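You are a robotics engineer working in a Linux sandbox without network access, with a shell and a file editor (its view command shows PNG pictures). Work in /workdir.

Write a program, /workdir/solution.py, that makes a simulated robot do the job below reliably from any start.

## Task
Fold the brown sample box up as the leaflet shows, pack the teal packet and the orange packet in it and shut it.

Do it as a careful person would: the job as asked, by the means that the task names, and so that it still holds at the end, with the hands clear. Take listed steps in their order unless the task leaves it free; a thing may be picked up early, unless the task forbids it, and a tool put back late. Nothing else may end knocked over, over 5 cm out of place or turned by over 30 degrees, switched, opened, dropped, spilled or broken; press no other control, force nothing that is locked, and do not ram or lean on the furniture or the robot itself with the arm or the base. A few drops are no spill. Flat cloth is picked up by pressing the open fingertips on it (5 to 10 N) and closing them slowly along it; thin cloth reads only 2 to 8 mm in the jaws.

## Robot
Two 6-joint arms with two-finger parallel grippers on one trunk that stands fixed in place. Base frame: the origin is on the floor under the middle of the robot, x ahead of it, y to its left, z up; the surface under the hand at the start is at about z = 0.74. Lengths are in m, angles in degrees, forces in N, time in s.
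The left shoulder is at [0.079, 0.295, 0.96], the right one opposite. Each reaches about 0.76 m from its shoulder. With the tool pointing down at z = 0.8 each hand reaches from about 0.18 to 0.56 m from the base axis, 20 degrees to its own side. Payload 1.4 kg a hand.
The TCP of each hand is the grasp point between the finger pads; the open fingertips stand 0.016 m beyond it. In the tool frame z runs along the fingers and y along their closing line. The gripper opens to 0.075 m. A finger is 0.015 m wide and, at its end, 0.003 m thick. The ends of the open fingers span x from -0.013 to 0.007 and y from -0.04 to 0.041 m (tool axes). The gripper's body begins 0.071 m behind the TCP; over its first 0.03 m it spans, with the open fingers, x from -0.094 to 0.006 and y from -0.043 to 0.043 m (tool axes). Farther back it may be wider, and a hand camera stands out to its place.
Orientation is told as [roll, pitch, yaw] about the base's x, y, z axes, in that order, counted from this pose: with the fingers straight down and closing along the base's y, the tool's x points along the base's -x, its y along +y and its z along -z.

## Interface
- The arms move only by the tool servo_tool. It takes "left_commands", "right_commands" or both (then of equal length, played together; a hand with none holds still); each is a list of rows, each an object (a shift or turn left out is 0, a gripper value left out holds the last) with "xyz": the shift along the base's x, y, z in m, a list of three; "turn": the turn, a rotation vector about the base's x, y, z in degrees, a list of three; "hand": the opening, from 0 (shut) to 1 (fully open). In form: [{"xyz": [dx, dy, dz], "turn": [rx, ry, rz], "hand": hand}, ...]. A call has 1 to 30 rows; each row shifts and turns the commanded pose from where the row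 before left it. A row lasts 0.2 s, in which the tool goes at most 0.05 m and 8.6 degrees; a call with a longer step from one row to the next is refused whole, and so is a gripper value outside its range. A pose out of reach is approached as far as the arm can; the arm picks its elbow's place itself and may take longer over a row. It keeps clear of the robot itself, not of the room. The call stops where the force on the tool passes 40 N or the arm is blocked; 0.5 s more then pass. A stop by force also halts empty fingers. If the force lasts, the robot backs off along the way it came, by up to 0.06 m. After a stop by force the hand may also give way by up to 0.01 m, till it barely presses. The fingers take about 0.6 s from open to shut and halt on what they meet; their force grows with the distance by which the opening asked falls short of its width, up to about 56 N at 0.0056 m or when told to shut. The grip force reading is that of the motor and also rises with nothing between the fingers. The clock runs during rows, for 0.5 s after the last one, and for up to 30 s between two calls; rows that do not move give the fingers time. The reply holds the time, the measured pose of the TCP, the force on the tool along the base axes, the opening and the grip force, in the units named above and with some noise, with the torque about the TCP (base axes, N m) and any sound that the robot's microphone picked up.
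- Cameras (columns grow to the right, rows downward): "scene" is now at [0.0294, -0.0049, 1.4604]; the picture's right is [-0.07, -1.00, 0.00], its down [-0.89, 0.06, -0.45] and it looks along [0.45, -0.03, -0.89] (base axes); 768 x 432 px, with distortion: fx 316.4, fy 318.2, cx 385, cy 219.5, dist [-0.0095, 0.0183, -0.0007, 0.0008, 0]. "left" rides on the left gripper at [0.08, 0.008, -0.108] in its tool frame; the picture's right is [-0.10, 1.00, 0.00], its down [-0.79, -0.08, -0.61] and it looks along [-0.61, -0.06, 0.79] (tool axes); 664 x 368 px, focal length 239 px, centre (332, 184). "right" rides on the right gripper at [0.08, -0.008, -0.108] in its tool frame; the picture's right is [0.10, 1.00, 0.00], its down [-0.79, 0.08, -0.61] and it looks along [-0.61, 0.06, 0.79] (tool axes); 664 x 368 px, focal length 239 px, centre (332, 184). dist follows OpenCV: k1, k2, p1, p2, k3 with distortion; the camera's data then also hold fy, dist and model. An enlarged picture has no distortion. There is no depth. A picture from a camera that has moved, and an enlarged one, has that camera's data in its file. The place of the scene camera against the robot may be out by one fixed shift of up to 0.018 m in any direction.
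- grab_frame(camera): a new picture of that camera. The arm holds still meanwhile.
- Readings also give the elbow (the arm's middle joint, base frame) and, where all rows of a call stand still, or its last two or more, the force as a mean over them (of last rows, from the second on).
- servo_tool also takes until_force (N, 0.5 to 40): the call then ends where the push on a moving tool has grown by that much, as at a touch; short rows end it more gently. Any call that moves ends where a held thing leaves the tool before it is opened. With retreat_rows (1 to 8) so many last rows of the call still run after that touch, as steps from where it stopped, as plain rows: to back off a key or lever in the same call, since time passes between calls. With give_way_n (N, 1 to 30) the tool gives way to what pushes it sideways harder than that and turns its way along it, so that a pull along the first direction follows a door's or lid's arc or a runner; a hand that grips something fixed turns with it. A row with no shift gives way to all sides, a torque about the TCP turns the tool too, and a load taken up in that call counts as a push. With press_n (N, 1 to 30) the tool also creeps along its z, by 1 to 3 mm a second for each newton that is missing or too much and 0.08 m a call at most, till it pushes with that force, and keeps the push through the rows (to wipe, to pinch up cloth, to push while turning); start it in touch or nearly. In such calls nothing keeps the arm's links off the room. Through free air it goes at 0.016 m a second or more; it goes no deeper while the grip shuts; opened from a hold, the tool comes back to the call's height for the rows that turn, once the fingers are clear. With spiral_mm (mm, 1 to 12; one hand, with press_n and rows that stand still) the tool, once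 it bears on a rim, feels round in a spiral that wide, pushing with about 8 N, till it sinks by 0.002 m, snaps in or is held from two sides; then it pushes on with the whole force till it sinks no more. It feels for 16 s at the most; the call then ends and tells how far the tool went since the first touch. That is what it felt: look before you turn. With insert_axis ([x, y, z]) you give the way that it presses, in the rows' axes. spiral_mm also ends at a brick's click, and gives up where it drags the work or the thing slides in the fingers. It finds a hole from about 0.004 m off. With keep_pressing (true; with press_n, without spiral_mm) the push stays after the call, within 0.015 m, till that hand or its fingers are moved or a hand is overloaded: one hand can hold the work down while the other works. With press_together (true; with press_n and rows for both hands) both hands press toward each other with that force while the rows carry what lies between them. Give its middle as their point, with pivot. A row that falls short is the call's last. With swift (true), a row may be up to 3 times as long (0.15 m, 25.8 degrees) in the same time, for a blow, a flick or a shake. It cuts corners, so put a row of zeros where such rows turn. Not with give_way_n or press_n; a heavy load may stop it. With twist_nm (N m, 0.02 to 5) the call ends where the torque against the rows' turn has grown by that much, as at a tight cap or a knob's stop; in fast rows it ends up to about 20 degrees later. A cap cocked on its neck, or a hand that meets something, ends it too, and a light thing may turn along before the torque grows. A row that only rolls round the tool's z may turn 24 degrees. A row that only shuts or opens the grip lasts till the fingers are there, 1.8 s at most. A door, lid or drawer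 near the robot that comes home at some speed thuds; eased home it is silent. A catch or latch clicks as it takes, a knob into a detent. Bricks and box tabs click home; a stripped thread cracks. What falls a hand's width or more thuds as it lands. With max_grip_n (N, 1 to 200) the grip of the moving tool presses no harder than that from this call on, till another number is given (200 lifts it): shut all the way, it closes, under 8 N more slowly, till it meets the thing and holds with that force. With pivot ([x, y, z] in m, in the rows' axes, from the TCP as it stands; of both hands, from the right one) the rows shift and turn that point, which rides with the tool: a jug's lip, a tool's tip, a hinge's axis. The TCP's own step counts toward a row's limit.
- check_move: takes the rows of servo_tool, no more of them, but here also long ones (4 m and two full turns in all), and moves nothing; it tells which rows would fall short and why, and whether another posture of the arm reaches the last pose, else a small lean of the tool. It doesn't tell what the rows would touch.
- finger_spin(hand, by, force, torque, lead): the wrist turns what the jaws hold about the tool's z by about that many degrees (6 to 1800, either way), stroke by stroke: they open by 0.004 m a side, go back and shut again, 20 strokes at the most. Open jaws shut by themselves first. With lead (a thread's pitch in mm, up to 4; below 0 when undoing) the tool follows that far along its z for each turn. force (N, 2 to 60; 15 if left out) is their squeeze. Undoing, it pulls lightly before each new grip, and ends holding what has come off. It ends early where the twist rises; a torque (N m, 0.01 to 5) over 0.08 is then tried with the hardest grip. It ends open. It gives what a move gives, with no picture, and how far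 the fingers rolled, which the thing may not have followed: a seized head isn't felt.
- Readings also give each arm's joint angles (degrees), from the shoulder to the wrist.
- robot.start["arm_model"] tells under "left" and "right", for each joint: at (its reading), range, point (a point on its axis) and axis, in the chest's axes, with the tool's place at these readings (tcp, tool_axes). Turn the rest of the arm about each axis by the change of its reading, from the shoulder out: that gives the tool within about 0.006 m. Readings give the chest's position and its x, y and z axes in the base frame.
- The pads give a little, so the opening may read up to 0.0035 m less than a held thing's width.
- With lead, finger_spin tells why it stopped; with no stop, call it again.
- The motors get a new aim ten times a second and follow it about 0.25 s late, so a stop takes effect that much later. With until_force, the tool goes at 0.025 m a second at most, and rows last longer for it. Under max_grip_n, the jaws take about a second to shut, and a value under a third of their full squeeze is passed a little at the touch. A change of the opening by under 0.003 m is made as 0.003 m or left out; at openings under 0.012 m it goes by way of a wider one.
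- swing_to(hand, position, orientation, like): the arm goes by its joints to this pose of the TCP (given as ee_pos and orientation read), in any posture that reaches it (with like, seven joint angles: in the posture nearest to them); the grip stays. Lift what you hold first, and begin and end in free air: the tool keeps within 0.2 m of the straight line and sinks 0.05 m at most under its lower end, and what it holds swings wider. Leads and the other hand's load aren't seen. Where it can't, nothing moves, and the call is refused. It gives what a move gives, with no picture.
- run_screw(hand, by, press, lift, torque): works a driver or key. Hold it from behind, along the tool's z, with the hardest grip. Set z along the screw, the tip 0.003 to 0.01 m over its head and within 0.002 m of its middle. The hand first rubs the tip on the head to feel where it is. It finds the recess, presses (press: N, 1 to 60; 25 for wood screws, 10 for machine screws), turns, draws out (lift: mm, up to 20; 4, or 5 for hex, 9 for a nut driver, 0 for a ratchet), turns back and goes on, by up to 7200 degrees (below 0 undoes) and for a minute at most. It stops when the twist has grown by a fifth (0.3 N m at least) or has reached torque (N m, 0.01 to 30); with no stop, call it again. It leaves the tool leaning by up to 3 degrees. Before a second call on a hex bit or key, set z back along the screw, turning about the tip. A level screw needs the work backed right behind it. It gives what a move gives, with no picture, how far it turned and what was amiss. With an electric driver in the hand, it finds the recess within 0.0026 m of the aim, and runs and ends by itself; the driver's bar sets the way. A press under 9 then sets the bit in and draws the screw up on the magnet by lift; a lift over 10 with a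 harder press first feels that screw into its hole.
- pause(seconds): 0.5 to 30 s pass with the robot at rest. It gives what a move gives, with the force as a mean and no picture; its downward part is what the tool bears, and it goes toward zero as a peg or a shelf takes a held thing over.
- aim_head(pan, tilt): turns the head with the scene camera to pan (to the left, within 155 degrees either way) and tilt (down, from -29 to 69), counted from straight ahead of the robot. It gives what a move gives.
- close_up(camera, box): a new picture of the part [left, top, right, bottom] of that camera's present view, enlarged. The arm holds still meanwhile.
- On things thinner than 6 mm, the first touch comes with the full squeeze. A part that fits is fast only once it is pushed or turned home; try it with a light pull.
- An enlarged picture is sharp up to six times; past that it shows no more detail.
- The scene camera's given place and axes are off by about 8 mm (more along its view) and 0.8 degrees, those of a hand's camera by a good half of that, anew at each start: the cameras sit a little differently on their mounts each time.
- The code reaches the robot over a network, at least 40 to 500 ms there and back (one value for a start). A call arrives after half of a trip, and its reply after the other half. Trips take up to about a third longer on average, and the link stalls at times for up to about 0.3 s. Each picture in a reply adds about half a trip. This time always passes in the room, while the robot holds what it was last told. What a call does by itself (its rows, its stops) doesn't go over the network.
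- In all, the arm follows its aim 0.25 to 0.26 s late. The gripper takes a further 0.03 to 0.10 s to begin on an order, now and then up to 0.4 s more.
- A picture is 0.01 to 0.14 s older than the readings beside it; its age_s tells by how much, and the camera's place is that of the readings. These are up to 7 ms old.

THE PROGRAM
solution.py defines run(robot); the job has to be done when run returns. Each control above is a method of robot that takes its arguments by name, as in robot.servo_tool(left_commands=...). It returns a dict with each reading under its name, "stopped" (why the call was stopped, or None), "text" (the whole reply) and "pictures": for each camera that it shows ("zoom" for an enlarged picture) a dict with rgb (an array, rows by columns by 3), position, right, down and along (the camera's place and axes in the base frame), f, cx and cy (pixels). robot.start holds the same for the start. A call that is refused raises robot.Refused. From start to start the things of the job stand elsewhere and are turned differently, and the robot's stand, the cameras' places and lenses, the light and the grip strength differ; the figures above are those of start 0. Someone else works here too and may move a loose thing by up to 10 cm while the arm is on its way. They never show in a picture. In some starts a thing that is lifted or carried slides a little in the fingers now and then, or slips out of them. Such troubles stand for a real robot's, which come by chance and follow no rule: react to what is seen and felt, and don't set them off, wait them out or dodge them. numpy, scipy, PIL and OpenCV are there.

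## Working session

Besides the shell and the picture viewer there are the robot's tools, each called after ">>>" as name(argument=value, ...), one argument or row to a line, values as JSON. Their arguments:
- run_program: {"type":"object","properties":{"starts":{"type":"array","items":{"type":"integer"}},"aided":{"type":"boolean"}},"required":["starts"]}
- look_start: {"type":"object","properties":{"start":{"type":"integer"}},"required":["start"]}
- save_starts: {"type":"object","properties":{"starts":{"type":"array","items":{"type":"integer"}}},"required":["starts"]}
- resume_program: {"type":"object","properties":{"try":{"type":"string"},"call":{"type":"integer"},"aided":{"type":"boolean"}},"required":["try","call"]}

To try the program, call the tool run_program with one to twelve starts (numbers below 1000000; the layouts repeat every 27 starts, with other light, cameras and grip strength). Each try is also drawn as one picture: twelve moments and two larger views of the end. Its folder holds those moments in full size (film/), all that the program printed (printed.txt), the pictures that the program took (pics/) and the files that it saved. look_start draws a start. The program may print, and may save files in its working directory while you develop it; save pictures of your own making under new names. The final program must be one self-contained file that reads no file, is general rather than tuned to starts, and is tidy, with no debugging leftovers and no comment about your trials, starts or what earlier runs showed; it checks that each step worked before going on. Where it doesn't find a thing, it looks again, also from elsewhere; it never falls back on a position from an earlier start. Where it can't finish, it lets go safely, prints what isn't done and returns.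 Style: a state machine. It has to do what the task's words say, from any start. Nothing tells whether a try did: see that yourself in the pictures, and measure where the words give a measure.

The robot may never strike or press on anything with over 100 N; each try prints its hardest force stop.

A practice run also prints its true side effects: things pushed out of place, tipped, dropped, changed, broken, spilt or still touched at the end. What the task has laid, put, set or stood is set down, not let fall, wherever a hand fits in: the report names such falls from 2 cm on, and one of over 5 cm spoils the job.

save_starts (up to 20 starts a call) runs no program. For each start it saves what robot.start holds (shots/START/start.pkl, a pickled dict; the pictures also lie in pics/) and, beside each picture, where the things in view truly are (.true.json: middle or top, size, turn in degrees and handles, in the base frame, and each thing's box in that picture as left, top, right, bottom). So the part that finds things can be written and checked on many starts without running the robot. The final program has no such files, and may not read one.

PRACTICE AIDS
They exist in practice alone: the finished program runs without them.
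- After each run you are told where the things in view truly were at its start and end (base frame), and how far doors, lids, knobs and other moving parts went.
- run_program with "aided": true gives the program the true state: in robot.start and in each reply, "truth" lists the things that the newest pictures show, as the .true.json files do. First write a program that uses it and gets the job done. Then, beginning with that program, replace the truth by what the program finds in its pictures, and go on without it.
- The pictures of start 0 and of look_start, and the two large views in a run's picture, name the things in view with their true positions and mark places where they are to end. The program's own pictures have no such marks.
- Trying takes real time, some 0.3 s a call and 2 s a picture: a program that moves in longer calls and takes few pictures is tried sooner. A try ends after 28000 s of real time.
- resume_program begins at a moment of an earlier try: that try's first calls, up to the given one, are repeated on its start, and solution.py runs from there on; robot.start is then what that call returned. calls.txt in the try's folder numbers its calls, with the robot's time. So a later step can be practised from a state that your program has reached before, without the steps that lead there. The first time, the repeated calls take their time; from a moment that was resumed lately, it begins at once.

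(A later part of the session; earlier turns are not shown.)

>>> run_program(
  starts=[2],
)

```text
start 2: the program ran to its end; ended at 138 s after 61 calls; force stops 1, the hardest at 40 N; side effects: none; picture: runs/091_start2/film.png
truly, at the start (base frame, m): brown sample box middle [0.452, -0.204, 0.741], turned -88.0 degrees; teal packet middle [0.411, 0.045, 0.749], turned -56.0 degrees; brown sample box inside top [0.453, -0.204, 0.743], turned -88.0 degrees; orange packet middle [0.56, -0.015, 0.749], turned 22.0 degrees; spool of white cord middle [0.55, 0.16, 0.763], turned 180.0 degrees; brown sample box left front ear middle [0.361, -0.112, 0.741], turned to -0.0 degrees (shut 90.0, open 0.0); brown sample box left side middle [0.448, -0.108, 0.741], turned to -0.0 degrees (shut 90.0, open 0.0); brown sample box right front ear middle [0.368, -0.303, 0.741], turned to -0.0 degrees (shut 90.0, open 0.0); brown sample box left back ear middle [0.533, -0.105, 0.741], turned to 0.0 degrees (shut 90.0, open 0.0); brown sample box wall top middle [0.339, -0.209, 0.741], turned to -0.0 degrees (shut 90.0, open 0.0); brown sample box front wall middle [0.366, -0.207, 0.741], turned to -0.0 degrees (shut 90.0, open 0.0); brown sample box inner wall middle [0.312, -0.21, 0.741], turned to -0.0 degrees (shut 90.0, open 0.0); brown sample box right side middle [0.455, -0.3, 0.741], turned to -0.0 degrees (shut 90.0, open 0.0); brown sample box left lid wing middle [0.617, -0.113, 0.741], turned to 0.0 degrees (shut 90.0, open 0.0); brown sample box back wall middle [0.537, -0.201, 0.741], turned to -0.0 degrees (shut 90.0, open 0.0); brown sample box right back ear middle [0.541, -0.296, 0.741], turned to 0.0 degrees (shut 90.0, open 0.0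)
truly, at the end (base frame, m): brown sample box middle [0.45, -0.189, 0.742], turned -87.0 degrees; teal packet middle [0.411, 0.045, 0.749], turned -56.0 degrees; brown sample box inside top [0.452, -0.189, 0.743], turned -87.0 degrees; orange packet middle [0.56, -0.015, 0.749], turned 22.0 degrees; brown sample box left back ear middle [0.53, -0.089, 0.742], turned to -0.0 degrees (shut 90.0, open 0.0); brown sample box back wall middle [0.536, -0.185, 0.742], turned to -0.0 degrees (shut 90.0, open 0.0); brown sample box left side middle [0.445, -0.094, 0.742], turned to 0.0 degrees (shut 90.0, open 0.0); brown sample box left lid wing middle [0.615, -0.096, 0.742], turned to -0.0 degrees (shut 90.0, open 0.0); brown sample box lid middle [0.616, -0.181, 0.742], turned to 0.0 degrees (shut 90.0, open 0.0); brown sample box left front ear middle [0.358, -0.098, 0.742], turned to 1.2 degrees (shut 90.0, open 0.0); brown sample box right back ear middle [0.54, -0.28, 0.742], turned to 0.0 degrees (shut 90.0, open 0.0); brown sample box lid flap middle [0.692, -0.177, 0.742], turned to 0.0 degrees (shut 90.0, open 0.0); brown sample box front wall middle [0.365, -0.194, 0.741], turned to 0.0 degrees (shut 90.0, open 0.0); brown sample box right lid wing middle [0.623, -0.265, 0.742], turned to 0.7 degrees (shut 90.0, open 0.0); brown sample box right side middle [0.455, -0.285, 0.742], turned to 0.2 degrees (shut 90.0, open 0.0); brown sample box wall top middle [0.337, -0.195, 0.742], turned to 0.8 degrees (shut 90.0, open 0.0)
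truly, parts that move: brown sample box left front ear turns from 90 (shut) to 0 (open) degrees: -0 at the start, -0 to 2.1 on the way, 1.2 at the end; brown sample box left side turns from 90 (shut) to 0 (open) degrees: -0 at the start, -0 to -0 on the way, 0 at the end; brown sample box right front ear turns from 90 (shut) to 0 (open) degrees: -0 at the start, -0 to 2.1 on the way, 1.1 at the end; brown sample box left back ear turns from 90 (shut) to 0 (open) degrees: 0 at the start, 0 to 0.2 on the way, -0 at the end; brown sample box wall top turns from 90 (shut) to 0 (open) degrees: -0 at the start, -0 to 0.8 on the way, 0.8 at the end; brown sample box front wall turns from 90 (shut) to 0 (open) degrees: -0 at the start, -0 to 2.2 on the way, 0 at the end; brown sample box inner wall turns from 90 (shut) to 0 (open) degrees: -0 at the start, -0 to 0.5 on the way, 0.5 at the end; brown sample box right side turns from 90 (shut) to 0 (open) degrees: -0 at the start, -0 to 0.2 on the way, 0.2 at the end
-- 90 -55 0 [ 17.  39. 134. -49. -13.  10.]
   !! 9 servo_tool ['stopped in row 6 (right hand): the arm was blocked (hand on something ']
25 [ 0.   8.3  4.8 18.7  2.2 -0.1] 24 1.9 -> 178 31.9 rows 36 [-3.6, -2.0, 7.4]  (stopped in row 6 (right hand): the arm was blocked (hand on something outside); the commanded pose is now the measured one)
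-- 90 -55 0 [ 17.  39. 134. -49. -13.  10.]
5 [-0.   1.7  1.   3.7  0.5 -0. ] 24 1.7 -> 36 6.4 rows 7 [1.8, 0.6, 5.7] ok
10 [-0.   3.3  1.9  7.4  0.9 -0.1] 37 6.1 -> 72 12.7 rows 8 [-5.8, -1.4, 22.5] ok
13 [-0.   4.3  2.5  9.6  1.1 -0.1] 70 12.2 -> 93 16.4 rows 6 [-5.5, -2.2, 27.1] ok
16 [-0.   5.3  3.  11.7  1.3 -0.1] 91 16.0 -> 114 20.1 rows 6 [-5.1, -1.0, 29.5] ok
19 [ 0.   6.3  3.5 13.7  1.5 -0.1] 109 19.3 -> 133 23.6 rows 6 [-7.3, -4.4, 38.5] ok
   !! 24 servo_tool ['stopped in row 3 (right hand): the force on the tool passed its limit ']
22 [-0.   7.2  4.1 15.9  1.6 -0.2] 132 23.2 -> 154 27.3 rows 5 [-2.4, -1.7, 8.0]  (stopped in row 3 (right hand): the force on the tool passed its limit at 40 N (the readings are from after the stop); the commanded pose is now the measured one)
-- 90 -30 0 [ 18.  28. 131.  -9.  -9.  16.]
28 [ 0.   7.7  4.7 10.3  1.7 -0.1] 21 1.5 -> 127 22.8 rows 25 [-2.8, -0.2, 32.5] ok
-- 0 50 0 [ -6.  57.  92.  38.  52. -10.]
30 [ -0.    7.6   2.3  -8.4 -19.9  -6. ] 15 2.4 -> 110 20.5 rows 22 [1.3, -1.9, 29.2] ok
-- 110 -60 0 [ 20.  47. 118. -46.   3.  22.]
   !! 47 servo_tool ['stopped in row 30 (right hand): the arm was blocked (hand on something']
20 [-0.   7.8  4.5 16.4 -1.2 -1.8] 30 3.2 -> 174 28.8 rows 34 [0.0, -1.7, 2.1]  (stopped in row 30 (right hand): the arm was blocked (hand on something outside); the commanded pose is now the measured one)
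-- 110 -60 0 [ 20.  48. 118. -46.   3.  22.]
4 [-0.   1.6  0.9  3.3 -0.3 -0.4] 31 3.6 -> 36 5.7 rows 8 [6.1, 0.7, 5.1] ok
8 [-0.   3.1  1.8  6.5 -0.6 -0.7] 36 5.8 -> 70 11.5 rows 8 [4.3, 1.1, 13.0] ok
12 [-0.   4.7  2.7  9.6 -0.9 -1.1] 64 10.1 -> 103 16.9 rows 9 [1.0, 0.2, 19.5] ok
   !! 58 servo_tool ['stopped in row 9 (right hand): the arm was blocked (hand on something ']
16 [ 0.   6.2  3.5 12.5 -1.4 -1.6] 98 15.7 -> 135 22.2 rows 9 [-1.5, -2.0, 3.2]  (stopped in row 9 (right hand): the arm was blocked (hand on something outside); the commanded pose is now the measured one)
```

```bash
cd /workdir && grep -v '!!' runs/091_start2/printed.txt | cut -c1-330
```

```text
-- 90 -55 0 [ 17.  39. 134. -49. -13.  10.]
25 [ 0.   8.3  4.8 18.7  2.2 -0.1] 24 1.9 -> 178 31.9 rows 36 [-3.6, -2.0, 7.4]  (stopped in row 6 (right hand): the arm was blocked (hand on something outside); the commanded pose is now the measured one)
-- 90 -55 0 [ 17.  39. 134. -49. -13.  10.]
5 [-0.   1.7  1.   3.7  0.5 -0. ] 24 1.7 -> 36 6.4 rows 7 [1.8, 0.6, 5.7] ok
10 [-0.   3.3  1.9  7.4  0.9 -0.1] 37 6.1 -> 72 12.7 rows 8 [-5.8, -1.4, 22.5] ok
13 [-0.   4.3  2.5  9.6  1.1 -0.1] 70 12.2 -> 93 16.4 rows 6 [-5.5, -2.2, 27.1] ok
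16 [-0.   5.3  3.  11.7  1.3 -0.1] 91 16.0 -> 114 20.1 rows 6 [-5.1, -1.0, 29.5] ok
19 [ 0.   6.3  3.5 13.7  1.5 -0.1] 109 19.3 -> 133 23.6 rows 6 [-7.3, -4.4, 38.5] ok
22 [-0.   7.2  4.1 15.9  1.6 -0.2] 132 23.2 -> 154 27.3 rows 5 [-2.4, -1.7, 8.0]  (stopped in row 3 (right hand): the force on the tool passed its limit at 40 N (the readings are from after the stop); the commanded pose is now the measured one)
-- 90 -30 0 [ 18.  28. 131.  -9.  -9.  16.]
28 [ 0.   7.7  4.7 10.3  1.7 -0.1] 21 1.5 -> 127 22.8 rows 25 [-2.8, -0.2, 32.5] ok
-- 0 50 0 [ -6.  57.  92.  38.  52. -10.]
30 [ -0.    7.6   2.3  -8.4 -19.9  -6. ] 15 2.4 -> 110 20.5 rows 22 [1.3, -1.9, 29.2] ok
-- 110 -60 0 [ 20.  47. 118. -46.   3.  22.]
20 [-0.   7.8  4.5 16.4 -1.2 -1.8] 30 3.2 -> 174 28.8 rows 34 [0.0, -1.7, 2.1]  (stopped in row 30 (right hand): the arm was blocked (hand on something outside); the commanded pose is now the measured one)
-- 110 -60 0 [ 20.  48. 118. -46.   3.  22.]
4 [-0.   1.6  0.9  3.3 -0.3 -0.4] 31 3.6 -> 36 5.7 rows 8 [6.1, 0.7, 5.1] ok
8 [-0.   3.1  1.8  6.5 -0.6 -0.7] 36 5.8 -> 70 11.5 rows 8 [4.3, 1.1, 13.0] ok
12 [-0.   4.7  2.7  9.6 -0.9 -1.1] 64 10.1 -> 103 16.9 rows 9 [1.0, 0.2, 19.5] ok
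16 [ 0.   6.2  3.5 12.5 -1.4 -1.6] 98 15.7 -> 135 22.2 rows 9 [-1.5, -2.0, 3.2]  (stopped in row 9 (right hand): the arm was blocked (hand on something outside); the commanded pose is now the measured one)
```

```bash
cd /workdir && sed -n 240,378p runs/089_start51/log.txt | grep -v hist | cut -c1-150
```

```text
=== 728 t=1410 real=1898 recover (468,17) yaw -152.7 be+=90 be-=89
 [742] look m=0.55/727 moved 0,0 err 3.8 10.7 1.0 f=51/52 t=54/41 i=58/70 l[,1,,2,-1] r[0,0,0]
=== 742 t=1440 real=1939 lock_front (469,18) yaw -153.3 s+=85 fe+=88 be+=90 s-=84 fe-=88 be-=89 f=52 t=41 i=70
 [742] carry to [0.46  0.039] -135
 [742] pinch right side+ (23, 0, 0, 1)
 [746] look m=0.53/587 moved 0,0 err 3.6 10.7 0.9 t=54/41 i=58/70 l[,0,,0,-2] r[-1,,0,,0]
 [757] look m=0.52/626 moved 1,1 err 3.7 10.5 1.0 t=54/41 i=58/70 l[1,2,1] r[,0,,1,-1]
 [763] look m=0.53/450 moved 0,0 err 3.5 10.3 1.2 t=54/41 i=58/70 l[-1,,0,,0] r[-1,,0,,2]
 [769] L [0 0] l [-22 -68  78] [-22 -68  77] [85, 88, 52, 41, 70] [ 0  1 -3] 0
 [770] L [-1  9] l [-21 -76  31] [-23 -69  36] [85, 88, 8, 42, 70] [ 0 -2  5] 0
 [771] L [-1  9] l [-21 -75  33] [-24 -60  43] [85, 88, 10, 42, 70] [ 3 -7  2] 0
 [772] L [-2 11] l [-23 -72  35] [-24 -53  47] [85, 88, 13, 42, 70] [  3 -11   4] 0
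 [773] L [-3 14] l [-24 -61  49] [-22 -42  59] [85, 88, 28, 42, 70] [-1 -5 -2] 0
 [774] L [-3 20] l [-25 -51  54] [-20 -30  64] [85, 88, 36, 43, 70] [ 1 -8  4] 0
 [775] L [-3 32] l [-21 -38  55] [-17 -17  67] [85, 88, 37, 46, 70] [ 2 -8  4] 0
 [776] L [-3 32] l [-20 -24  59] [-18 -13  62] [85, 88, 52, 46, 69] [ 1 -9  1] 0
 [777] L [-3 32] l [-19 -32  53] [-20 -21  54] [85, 88, 42, 46, 69] [-2  4 -1] 0
 [778] L [-4 32] l [-19 -33  44] [-23 -22  44] [85, 88, 39, 44, 69] [  4 -12   2] 0
 [778] insist [ 2. -1. -0.] lead 9 (484,9) yaw -136.5 s+=85 fe+=88 be+=90 s-=84 fe-=88 be-=89 f=39 t=44 i=69
 [780] L [-4 34] l [-23 -50  30] [-22 -50  27] [85, 88, 26, 40, 58] [ 3 -8  1] 0
 [780] insist [-1. -0.  3.] lead 0 (485,8) yaw -136.3 s+=85 fe+=88 be+=90 s-=84 fe-=83 be-=89 f=26 t=40 i=58
 [782] L [-4 34] l [-22 -57  26] [-22 -47  22] [85, 88, 21, 42, 58] [-1  1  1] 0
 [782] insist [ -0. -10.   4.] lead 0 (485,8) yaw -136.4 s+=85 fe+=88 be+=90 s-=84 fe-=67 be-=89 f=21 t=42 i=58
 [784] L [-4 35] l [-22 -63  17] [-22 -49  14] [85, 88, 12, 44, 59] [ 3 -7  4] 0
 [784] insist [  0. -13.   3.] lead 0 (485,7) yaw -136.3 s+=85 fe+=88 be+=90 s-=84 fe-=58 be-=89 f=12 t=44 i=59
 [787] squeezed 0.0095 0.0081 1.8 [10.5, 39.8, 53.9]
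 [790] squeezed 0.0 0.003 29.0 [1.6, 60.9, 35.8]
TROUBLE [790] lock_front: the inner wall did not fold down ['pinch_walls']
     l err [-16.5  14.4   2. ] [3.5 3.9 0.6] w 0.003 F [-1.8, 2.4, 3.7]
     r err [20.7  1.  24.6] [ 0.9 -4.5 -0. ] w 0.0 F [-3.7, -2.0, 5.9]
lock_front: the inner wall did not fold down
=== 790 t=1541 real=2088 recover (487,5) yaw -136.1 s+=85 fe+=88 be+=90 s-=84 fe-=48 be-=89 f=2 t=61 i=36
 [804] look m=0.52/820 moved 0,0 err 4.3 11.2 0.9 fe-=79/71 f=13/15 t=47/38 i=48/55 l[,0,,2,-1] r[1,1,0]
=== 804 t=1571 real=2120 raise_front (504,-4) yaw -137.9 s+=85 fe+=88 be+=90 s-=77 fe-=71 be-=89 f=15 t=38 i=55
 [804] carry to [0.46  0.039] -180
 [804] pinch right side+ (23, 0, 0, -1)
 [810] look m=0.50/333 moved 1,0 err 3.8 11.0 0.8 s+=89/85 fe-=79/71 t=47/38 i=48/55 r[,0,-1,,0]
 [825] look m=0.54/224 moved 3,0 err 3.5 8.6 0.9 fe-=79/71 t=47/38 i=48/55 r[,0,-2,,0]
 [825] pinch left side+ (23, 0, 15, 1)
 [830] look m=0.45/280 moved 2,0 err 3.8 10.8 0.9 fe-=79/71 t=47/38 i=48/55 l[,1,-1,-3] r[0,3,0]
 [839] held 10 (459,85) yaw 179.3 tilt 89 s+=86 fe+=89 be+=90 s-=79 fe-=106 be-=89 f=88 t=38 i=55
 [845] look m=0.51/291 moved 4,0 err 3.9 10.8 0.6 fe-=79/87 f=46/48 t=47/38 i=48/55 l[,1,,0,-1] r[0,0,0]
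=== 845 t=1658 real=2224 lock_front (458,31) yaw 179.4 s+=85 fe+=89 be+=90 s-=79 fe-=87 be-=89 f=48 t=38 i=55
 [851] look m=0.48/543 moved 1,0 err 3.7 10.1 0.7 fe-=79/87 t=47/35 i=48/55 l[,1,,1,-2] r[-1,,1,,1]
 [864] L [0 0] l [-21 -69  74] [-22 -70  74] [85, 89, 48, 35, 55] [1 0 1] 0
 [865] L [0 0] l [-23 -79  45] [-23 -71  34] [85, 89, 29, 40, 55] [ 6 -3  7] 0
 [866] L [-1  1] l [-23 -83  27] [-22 -64  25] [85, 89, 8, 41, 56] [ 1 -7  5] 0
 [867] L [-1  2] l [-24 -81  25] [-21 -53  30] [85, 89, 6, 42, 56] [ 4 -7  1] 0
 [868] L [-3  5] l [-26 -75  33] [-20 -44  38] [85, 89, 15, 45, 56] [ 5 -8  1] 0
 [869] L [-3  6] l [-26 -67  47] [-16 -34  47] [85, 89, 31, 47, 56] [-2 -8  3] 0
 [870] L [-3  6] l [-26 -65  49] [-12 -32  42] [85, 89, 34, 51, 56] [-8 -8  5] 0
 [871] L [-3  6] l [-25 -65  47] [ -9 -33  35] [85, 89, 32, 58, 56] [ 1 -9  6] 0
 [872] L [-3  8] l [-25 -64  46] [ -7 -25  37] [85, 89, 30, 58, 56] [-9 -9  5] 0
 [873] L [-3 13] l [-24 -55  50] [ -4 -18  41] [85, 89, 36, 59, 56] [-8 -8  6] 0
 [874] L [-3 13] l [-23 -46  59] [ -3 -12  45] [85, 89, 51, 58, 55] [-7 -7  6] 0
 [875] L [-3 13] l [-23 -40  63] [ -3 -15  40] [85, 89, 60, 58, 53] [ 1 -8 12] 0
 [876] L [-3 13] l [-23 -30  69] [ -3 -23  31] [85, 90, 75, 58, 49] [-1 -4 13] 0
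 [877] L [-3 13] l [-23 -20  71] [ -3 -33  23] [85, 93, 89, 58, 54] [-1 -1 12] 0
 [878] L [-3 13] l [-23 -19  71] [ -3 -33  19] [85, 95, 91, 58, 54] [-1 -2 14] 0
 [879] L [-3 13] l [-24 -21  71] [ -4 -42  16] [85, 95, 91, 58, 54] [-2  1 15] 0
 [880] L [-3 13] l [-25 -24  71] [ -7 -48  17] [85, 93, 89, 58, 55] [ 5  1 14] 0
 [881] L [-3 13] l [-25 -28  71] [ -8 -52  17] [85, 90, 85, 59, 55] [ 6 -1 14] 0
 [882] L [-3 13] l [-25 -22  65] [-10 -50  11] [85, 89, 84, 59, 55] [ 4 -2 15] 0
 [883] L [-3 13] l [-26 -24  65] [-11 -51  11] [85, 89, 84, 59, 55] [ 7 -1 14] 0
 [884] L [-3 13] l [-13 -67   3] [-11 -50   5] [85, 87, 5, 39, 58] [10 -7  2] 0
 [885] L [-3 13] l [-14 -64  12] [-13 -42  14] [85, 87, 15, 39, 58] [ 8 -7  2] 0
 [886] L [-3 13] l [-14 -55  22] [-15 -34  22] [85, 87, 36, 40, 58] [12 -9  2] 0
 [887] L [-3 13] l [-14 -42  26] [-18 -25  30] [85, 87, 55, 40, 58] [10 -7  1] 0
 [887] insist [  8. -10. -18.] lead 16 (461,18) yaw 180.0 s+=85 fe+=87 be+=90 s-=84 fe-=86 be-=89 f=55 t=40 i=58
 [889] L [-3 13] l [-14 -54  26] [-22 -50  27] [85, 87, 53, 32, 84] [17 -8 -1] 3
 [890] L [-3 13] l [-14 -53  27] [-31 -45  29] [85, 87, 53, 32, 83] [15 -8  1] 3
 [891] L [-6 13] l [-19 -52  27] [-37 -43  29] [85, 87, 54, 32, 82] [11 -4  0] 3
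 [891] insist [ 2. -1.  0.] lead 17 (464,18) yaw 178.8 tilt 3 s+=85 fe+=87 be+=90 s-=84 fe-=87 be-=89 f=54 t=32 i=82 b=2
 [893] L [-6 12] l [-20 -52  24] [-22 -47  22] [85, 87, 54, 33, 80] [-11   2   0] 2
 [893] insist [ 1. -5.  2.] lead 0 (465,18) yaw 178.4 tilt 2 s+=85 fe+=87 be+=90 s-=84 fe-=87 be-=89 f=54 t=33 i=80 b=2
 [895] L [-6 12] l [-20 -59  15] [-22 -49  14] [85, 87, 49, 40, 75] [ 7 -5  0] 0
 [895] insist [ 2. -9.  1.] lead 0 (465,19) yaw 178.4 s+=85 fe+=87 be+=90 s-=84 fe-=83 be-=89 f=49 t=40 i=75
 [898] squeezed 0.0095 0.0105 11.8 [81.7, 7.4, 18.7]
 [901] squeezed 0.0 0.0054 26.8 [90.0, -4.9, 15.4]
TROUBLE [901] lock_front: the inner wall did not fold down ['pinch_walls']
     l err [ 0.4 -0.  15. ] [-0.1 -0.3 -0.7] w 0.0054 F [6.6, -2.5, 6.8]
     r err [ 3.4 -7.1 23.1] [-2.1 -1.2 -0.7] w 0.0 F [-3.5, -2.3, 11.4]
lock_front: the inner wall did not fold down
=== 901 t=1743 real=2333 recover (465,19) yaw 178.4 s+=85 fe+=90 be+=90 s-=78 fe-=90 be-=89 f=90 t=-5 i=15
 [915] look m=0.48/731 moved 0,0 err 4.5 11.5 0.7 f=40/46 t=30/9 i=29/37 l[-1,,3,,2] r[0,0,1]
=== 915 t=1773 real=2364 lock_front (465,-2) yaw 178.9 s+=85 fe+=90 be+=90 s-=78 fe-=76 be-=89 f=46 t=9 i=37
 [915] carry to [ 0.46  -0.001] 150
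 [915] pinch right side+ (23, 0, 0, -1)
 [921] look m=0.52/238 moved 2,0 err 4.3 9.5 0.4 f=40/46 t=30/9 i=29/37 r[-1,-2,,1]
 [934] look m=0.57/242 moved 1,0 err 5.0 10.9 0.8 f=40/46 t=30/9 i=29/37 r[0,0,0]
 [941] look m=0.42/566 moved 0,0 err 5.0 11.3 1.1 f=40/46 t=30/9 i=29/37 l[0,6,2] r[0,1,1]
 [953] L [0 0] l [  23 -153   89] [  22 -153   89] [83, 90, 46, 9, 37] [3 1 0] 0
 [954] L [0 0] l [  21 -152   50] [  21 -152   48] [83, 90, 46, 9, 37] [0 0 3] 0
 [955] L [0 0] l [  22 -152   48] [  22 -153   46] [83, 90, 46, 9, 37] [-2 -1  3] 0
 [956] L [0 0] l [  24 -131   60] [  22 -133   63] [83, 90, 48, 12, 41] [ 0  0 -3] 0
 [957] L [0 0] l [  21 -112   71] [  19 -111   75] [83, 90, 60, 14, 43] [-1 -1 -4] 0
 [958] L [0 0] l [ 18 -90  79] [ 20 -88  78] [83, 90, 69, 18, 50] [-6 -1 -1] 0
 [959] L [0 0] l [ 21 -88  77] [ 25 -87  73] [83, 90, 69, 20, 54] [ 3 -1 -1] 0
 [960] L [0 0] l [ 21 -71  72] [ 26 -69  67] [83, 90, 77, 24, 60] [ 5 -1  1] 0
 [961] L [0 0] l [ 22 -53  65] [ 26 -50  59] [83, 90, 86, 26, 64] [ 0 -1  4] 0
 [962] L [0 0] l [ 22 -49  59] [ 26 -47  51] [83, 91, 90, 26, 68] [ 2 -2  5] 0
 [963] L [0 0] l [ 21 -47  57] [ 26 -47  44] [83, 101, 92, 26, 69] [ 1 -1  6] 0
 [964] L [0 0] l [ 20 -49  55] [ 28 -49  38] [83, 106, 92, 23, 74] [3 0 8] 0
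 [965] L [0 0] l [ 19 -49  52] [ 29 -49  28] [83, 104, 92, 22, 79] [ 0  0 10] 0
 [966] L [0 0] l [ 16 -48  50] [ 32 -49  20] [83, 103, 92, 22, 82] [ 3  0 14] 0
 [967] L [0 0] l [ 15 -48  49] [ 38 -51  15] [84, 102, 92, 22, 83] [-4  0  7] 0
 [968] L [0 0] l [ 15 -48  48] [ 46 -52  12] [84, 102, 91, 23, 85] [-1  1  8] 0
 [969] L [ 1 -1] l [ 28 -49  27] [ 52 -53   5] [85, 90, 86, 36, 90] [-5  1  3] 0
 [970] L [ 1 -1] l [ 30 -49  30] [ 45 -53  16] [85, 90, 86, 26, 99] [ 3  2 -1] 1
 [971] L [ 1 -1] l [ 30 -49  33] [ 37 -54  24] [85, 90, 85, 25, 99] [10  0  2] 2
 [972] L [ 1 -1] l [ 30 -50  29] [ 27 -54  31] [85, 90, 86, 25, 100] [8 0 0] 0
 [973] L [ 0 -1] l [ 29 -51  28] [ 19 -54  28] [85, 89, 86, 25, 101] [9 1 3] 0
 [974] L [-4 -1] l [ 23 -51  28] [ 12 -53  26] [86, 89, 86, 25, 101] [13  2  4] 0
 [974] insist [ 0. -1.  2.] lead 11 (460,-14) yaw 148.0 be+=90 be-=89
   !! 976 servo_tool ['stopped in row 2 (left hand): the held thing left the tool; the comman']
   !! 977 servo_tool ['stopped in row 1 (left hand): the held thing left the tool; the comman']
 [978] L [-5  0] l [ 22 -52  25] [ 22 -47  22] [86, 90, 89, 38, 110] [-6 -2 -1] 1
 [978] insist [-0. -5.  3.] lead 0 (460,-15) yaw 147.9 tilt 1 be+=90 be-=89
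   !! 979 servo_tool ['stopped in row 2 (left hand): the held thing left the tool; the comman']
 [981] L [-5  0] l [ 22 -54  22] [ 22 -49  14] [87, 91, 90, 41, 114] [ 7 -1  6] 0
 [982] L [-5  0] l [ 20 -54  16] [ 22 -49   5] [87, 91, 90, 42, 116] [ 0 -1  7] 0
 [982] insist [-2. -5.  2.] lead 9 (460,-15) yaw 148.2 be+=90 be-=89
 [986] squeezed 0.0095 0.01 5.6 [90.5, 58.8, 119.9]
 [989] squeezed 0.0 0.0092 30.7 [90.5, 59.6, 119.9]
 [994] look m=0.51/371 moved 10,0 err 4.9 11.1 0.9 t=82/60 i=98/120 l[,0,-1,-2] r[-2,,1,,3]
 [999] bear 10 [-1.8, -0.6, 12.9] [-57. -69.  46.] (458,-23) yaw 149.4 be+=90 be-=89
 [1001] squeezed 0.013 0.0127 1.2 [90.4, 63.2, 111.6]
 [1003] squeezed 0.0095 0.0095 6.1 [90.4, 68.7, 111.3]
 [1005] squeezed 0.0 0.0086 34.7 [90.4, 68.7, 111.3]
 [1006] bear 15 [1.5, -0.3, 18.0] [-58. -68.  44.] (459,-26) yaw 151.9 be+=90 be-=89
 [1008] squeezed 0.013 0.0127 0.0 [90.0, 73.8, 105.0]
 [1010] squeezed 0.0095 0.0097 2.5 [90.0, 74.0, 106.2]
 [1012] squeezed 0.0 0.0089 27.4 [90.4, 73.8, 106.5]
   !! 1013 servo_tool ['stopped in row 10 (right hand): the arm was blocked; the commanded pos']
TROUBLE [1014] lock_front: a move was cut short (stopped in row 10 (right hand): the arm was blocked; the commanded pose is now the measured one) ['pr
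     l err [1.1 0.6 1.9] [-0.4 -0.5  1. ] w 0.0089 F [-1.6, 0.0, 1.5]
     r err [0. 0. 0.] [0. 0. 0.] w 0.0 F [1.5, 1.3, -0.3]
lock_front: a move was cut short (stopped in row 10 (right hand): the arm was blocked; the commanded pose is now the measured one)
=== 1014 t=1932 real=2573 recover (458,-26) yaw 151.3 be+=90 be-=89
```

```bash
cd /workdir && cat src/c_model.py | sed -n 1,152p
```

```text
# ---------------------------------------------------------------- the carton

HALF = 1.5 * MM


class Panel:
    """One flat part of the blank. Its outline (mm) starts and ends at its hinge."""

    def __init__(self, parent, outward, outline):
        self.parent = parent
        self.outline = np.array([[x, y, 0.0] for x, y in outline]) * MM
        self.pivot = (self.outline[0] + self.outline[-1]) / 2
        self.outward = np.array([*outward, 0.0])
        self.axis = np.cross(self.outward, UP)
        hull = cv2.convexHull(np.float32(outline))[:, 0] * MM
        along = np.roll(hull, -1, 0) - hull
        self.normals = along[:, ::-1] * [1, -1] / np.linalg.norm(along, axis=1)[:, None]
        self.offsets = (self.normals * hull).sum(1)
        low, high = self.outline.min(0), self.outline.max(0)
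        grid = np.array([[x, y, 0.0] for x in steps(low[0], high[0], 7 * MM) for y in steps(low[1], high[1], 7 * MM)])
        rim = [steps(a, b, 5 * MM) for a, b in zip(self.outline, self.outline[1:])]
        self.dots = np.vstack([grid[self.covers(grid, -MM)], *rim])

    def covers(self, flat, rim=0.0):
        return (flat[:, :2] @ self.normals.T - self.offsets).max(1) < rim


def blank():
    """The blank with x to its right, y toward the lid and the middle of the base at the origin."""
    def even(half):
        return half + [(-x, y) for x, y in half[::-1]]

    panels = {"base": Panel(None, (0, 0), even([(71.5, -61.5), (71.5, 61.5)]))}
    for s, tag in ((1, "+"), (-1, "-")):
        def sided(points):
            return [(s * x, y) for x, y in points]

        side = "side" + tag
        panels[side] = Panel("base", (s, 0), sided([(71.5, -58.3), (118.5, -58.3), (118.5, 58.3), (71.5, 58.3)]))
        panels["front ear" + tag] = Panel(side, (0, -1), sided(
            [(74.1, -58.3), (74.1, -117.6), (106.5, -117.6), (116.8, -98), (116.8, -58.3)]))
        panels["back ear" + tag] = Panel(side, (0, 1), sided(
            [(74.1, 58.3), (74.1, 114), (106.8, 114), (116.8, 94), (116.8, 58.3)]))
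    panels["front"] = Panel("base", (0, -1), even([(72.6, -61.5), (72.6, -109.6)]))
    panels["top"] = Panel("front", (0, -1), even([(68.3, -109.6), (68.3, -116.5)]))
    panels["inner"] = Panel("top", (0, -1), even(
        [(65.3, -116.5), (65.3, -161.5), (56, -161.5), (54, -164.5), (23.5, -164.5), (21.5, -161.5)]))
    panels["back"] = Panel("base", (0, 1), even([(71.1, 61.5), (71.1, 109.6)]))
    panels["lid"] = Panel("back", (0, 1), even([(67.2, 109.6), (67.2, 222.7)]))
    panels["flap"] = Panel("lid", (0, 1), even([(61.5, 222.7), (50.6, 262.3)]))
    for s, tag in ((1, "+"), (-1, "-")):
        panels["wing" + tag] = Panel("lid", (s, 0), [(s * x, y) for x, y in [
            (67.2, 115.8), (74.2, 117.4), (83.2, 123.4), (93.3, 136.4), (106.5, 160.5), (106.5, 200.7), (67.2, 216)]])
    return panels


PANELS = blank()
NAMES = list(PANELS)
HINGES = NAMES[1:]
SIDES, WINGS = ["side+", "side-"], ["wing+", "wing-"]
EARS = ["back ear-", "back ear+", "front ear-", "front ear+"]
SLOTS = [np.array([[s * 20.7, -57, 0], [s * 57, -57, 0], [s * 57, -52.4, 0], [s * 20.7, -52.4, 0]]) * MM
         for s in (1, -1)]


def carried_by(name):
    """The panel and all that hangs on it."""
    found = [name]
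    for other in NAMES:
        if PANELS[other].parent in found:
            found.append(other)
    return found


class Carton:
    """Where the base lies and how far (degrees) each crease is folded."""

    def __init__(self, pose, angles=None):
        self.pose = pose
        self.angles = {**dict.fromkeys(HINGES, 0.0), **(angles or {})}
        self.frames = {"base": pose}
        for name in HINGES:
            panel = PANELS[name]
            self.frames[name] = self.frames[panel.parent] @ Pose.about(panel.pivot, panel.axis, self.angles[name])

    @classmethod
    def lying(cls, x, y, yaw, angles=None):
        return cls(Pose([x, y, TABLE + HALF], turn(UP, yaw)), angles)

    @property
    def yaw(self):
        return heading(self.pose.R[:, 0])

    @property
    def tilt(self):
        return math.degrees(math.acos(min(1.0, self.pose.R[2, 2])))

    @property
    def gape(self):
        """How far (degrees) the lid stands above the level of the base."""
        return 180 - self.angles["back"] - self.angles["lid"]

    def bent(self, angles):
        return Carton(self.pose, {**self.angles, **angles})

    def moved(self, motion):
        return Carton(motion @ self.pose, self.angles)

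    def at(self, x, y, z=0.0):
        return self.on("base", x, y, z)

    def on(self, name, x, y, z=0.0):
        """The place in the room of a point (mm) given on the flat blank."""
        return self.frames[name](np.array([x, y, z]) * MM)

    def hinge(self, name):
        """The middle and the axis of a crease in the room."""
        return self.frames[name](PANELS[name].pivot), self.frames[name].R @ PANELS[name].axis

    def corners(self, names=NAMES):
        return np.vstack([self.frames[n](PANELS[n].outline) for n in names])

    def dots(self, names=NAMES):
        return np.vstack([self.frames[n](PANELS[n].dots) for n in names])

    def pitched(self, y, degrees):
        """Tipped about the line across the blank at y (mm); above 0 the front rises."""
        return self.moved(Pose.about(self.at(0, y), -self.pose.R[:, 0], degrees))

    def laid(self):
        return Carton.lying(*self.pose.p[:2], self.yaw, self.angles)

    def resting(self, tipped):
        """On the table with its back crease where it is: on its base, or tipped onto its back wall."""
        flat = self.laid()
        flat = flat.moved(Pose((self.at(0, 61.5) - flat.at(0, 61.5)) * [1, 1, 0]))
        return flat.pitched(61.5, self.angles["back"]) if tipped else flat


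def between(start, end, share=1.0, size=20.0):
    """Cartons along the way from one to another, some millimetres or degrees apart."""
    spin = twist_of(end.pose.R @ start.pose.R.T)
    a, b = (np.array(list(carton.angles.values())) for carton in (start, end))
    distance, angle = start.pose.apart(end.pose)
    span = max(distance / MM / 2, angle, np.abs(b - a).max(), 1.0)
    return [Carton(Pose(start.pose.p + (end.pose.p - start.pose.p) * t, twist(spin * t) @ start.pose.R),
                   dict(zip(HINGES, a + (b - a) * t))) for t in steps(0, share, size / span)]


def through(cartons, size=20.0):
    return cartons[:1] + [c for a, b in zip(cartons, cartons[1:]) for c in between(a, b, size=size)[1:]]
```

```bash
cd /workdir && ls && wc -l src/*.py && cat dev/build.py
```

```text
dev
last.sh
mont.py
p.sh
pics
runs
shots
solution.py
src
src_v1
src_v2
src_v3
src_v4
src_v5
start0
   106 src/a_head.py
   233 src/b_arm.py
   152 src/c_model.py
   284 src/d_vision.py
   174 src/e_find.py
   305 src/f_rig.py
   169 src/g_plan.py
   330 src/h_work.py
   781 src/i_job.py
  2534 total
#!/usr/bin/env python3
"""build.py [final] [truth] [ck=FILE] [goto=STATE] [stop=STATE] [x=EXTRA.py]"""
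import sys,glob,base64,zlib
a=dict((x.split('=')+[True])[:2] for x in sys.argv[1:])
s=''.join(open(f).read() for f in sorted(glob.glob('/workdir/src/*.py')))
if 'final' not in a:
    r=[]
    for c in a['ck'].split(',') if 'ck' in a else []:
        d,n=c.split('/');d=glob.glob(f'/workdir/runs/{d}*')[0];f=glob.glob(f'{d}/ck_{int(n):04d}*')[-1]
        t=[float(l.split()[1]) for l in open(d+'/calls.txt') if l.split()[0]==n][0];print(f,t)
        r.append((t,base64.b64encode(zlib.compress(open(f,'rb').read())).decode()))
    s+=f"\nMAXT={a.get('maxt',3)}\nRESUME={r!r}\nGOTO={a.get('goto')!r}\nSTOP={a.get('stop')!r}\n"+open('/workdir/dev/harness.py').read()
    if 'x' in a: s+='\n'+open(a['x']).read()
compile(s,'solution.py','exec');open('/workdir/solution.py','w').write(s)
```

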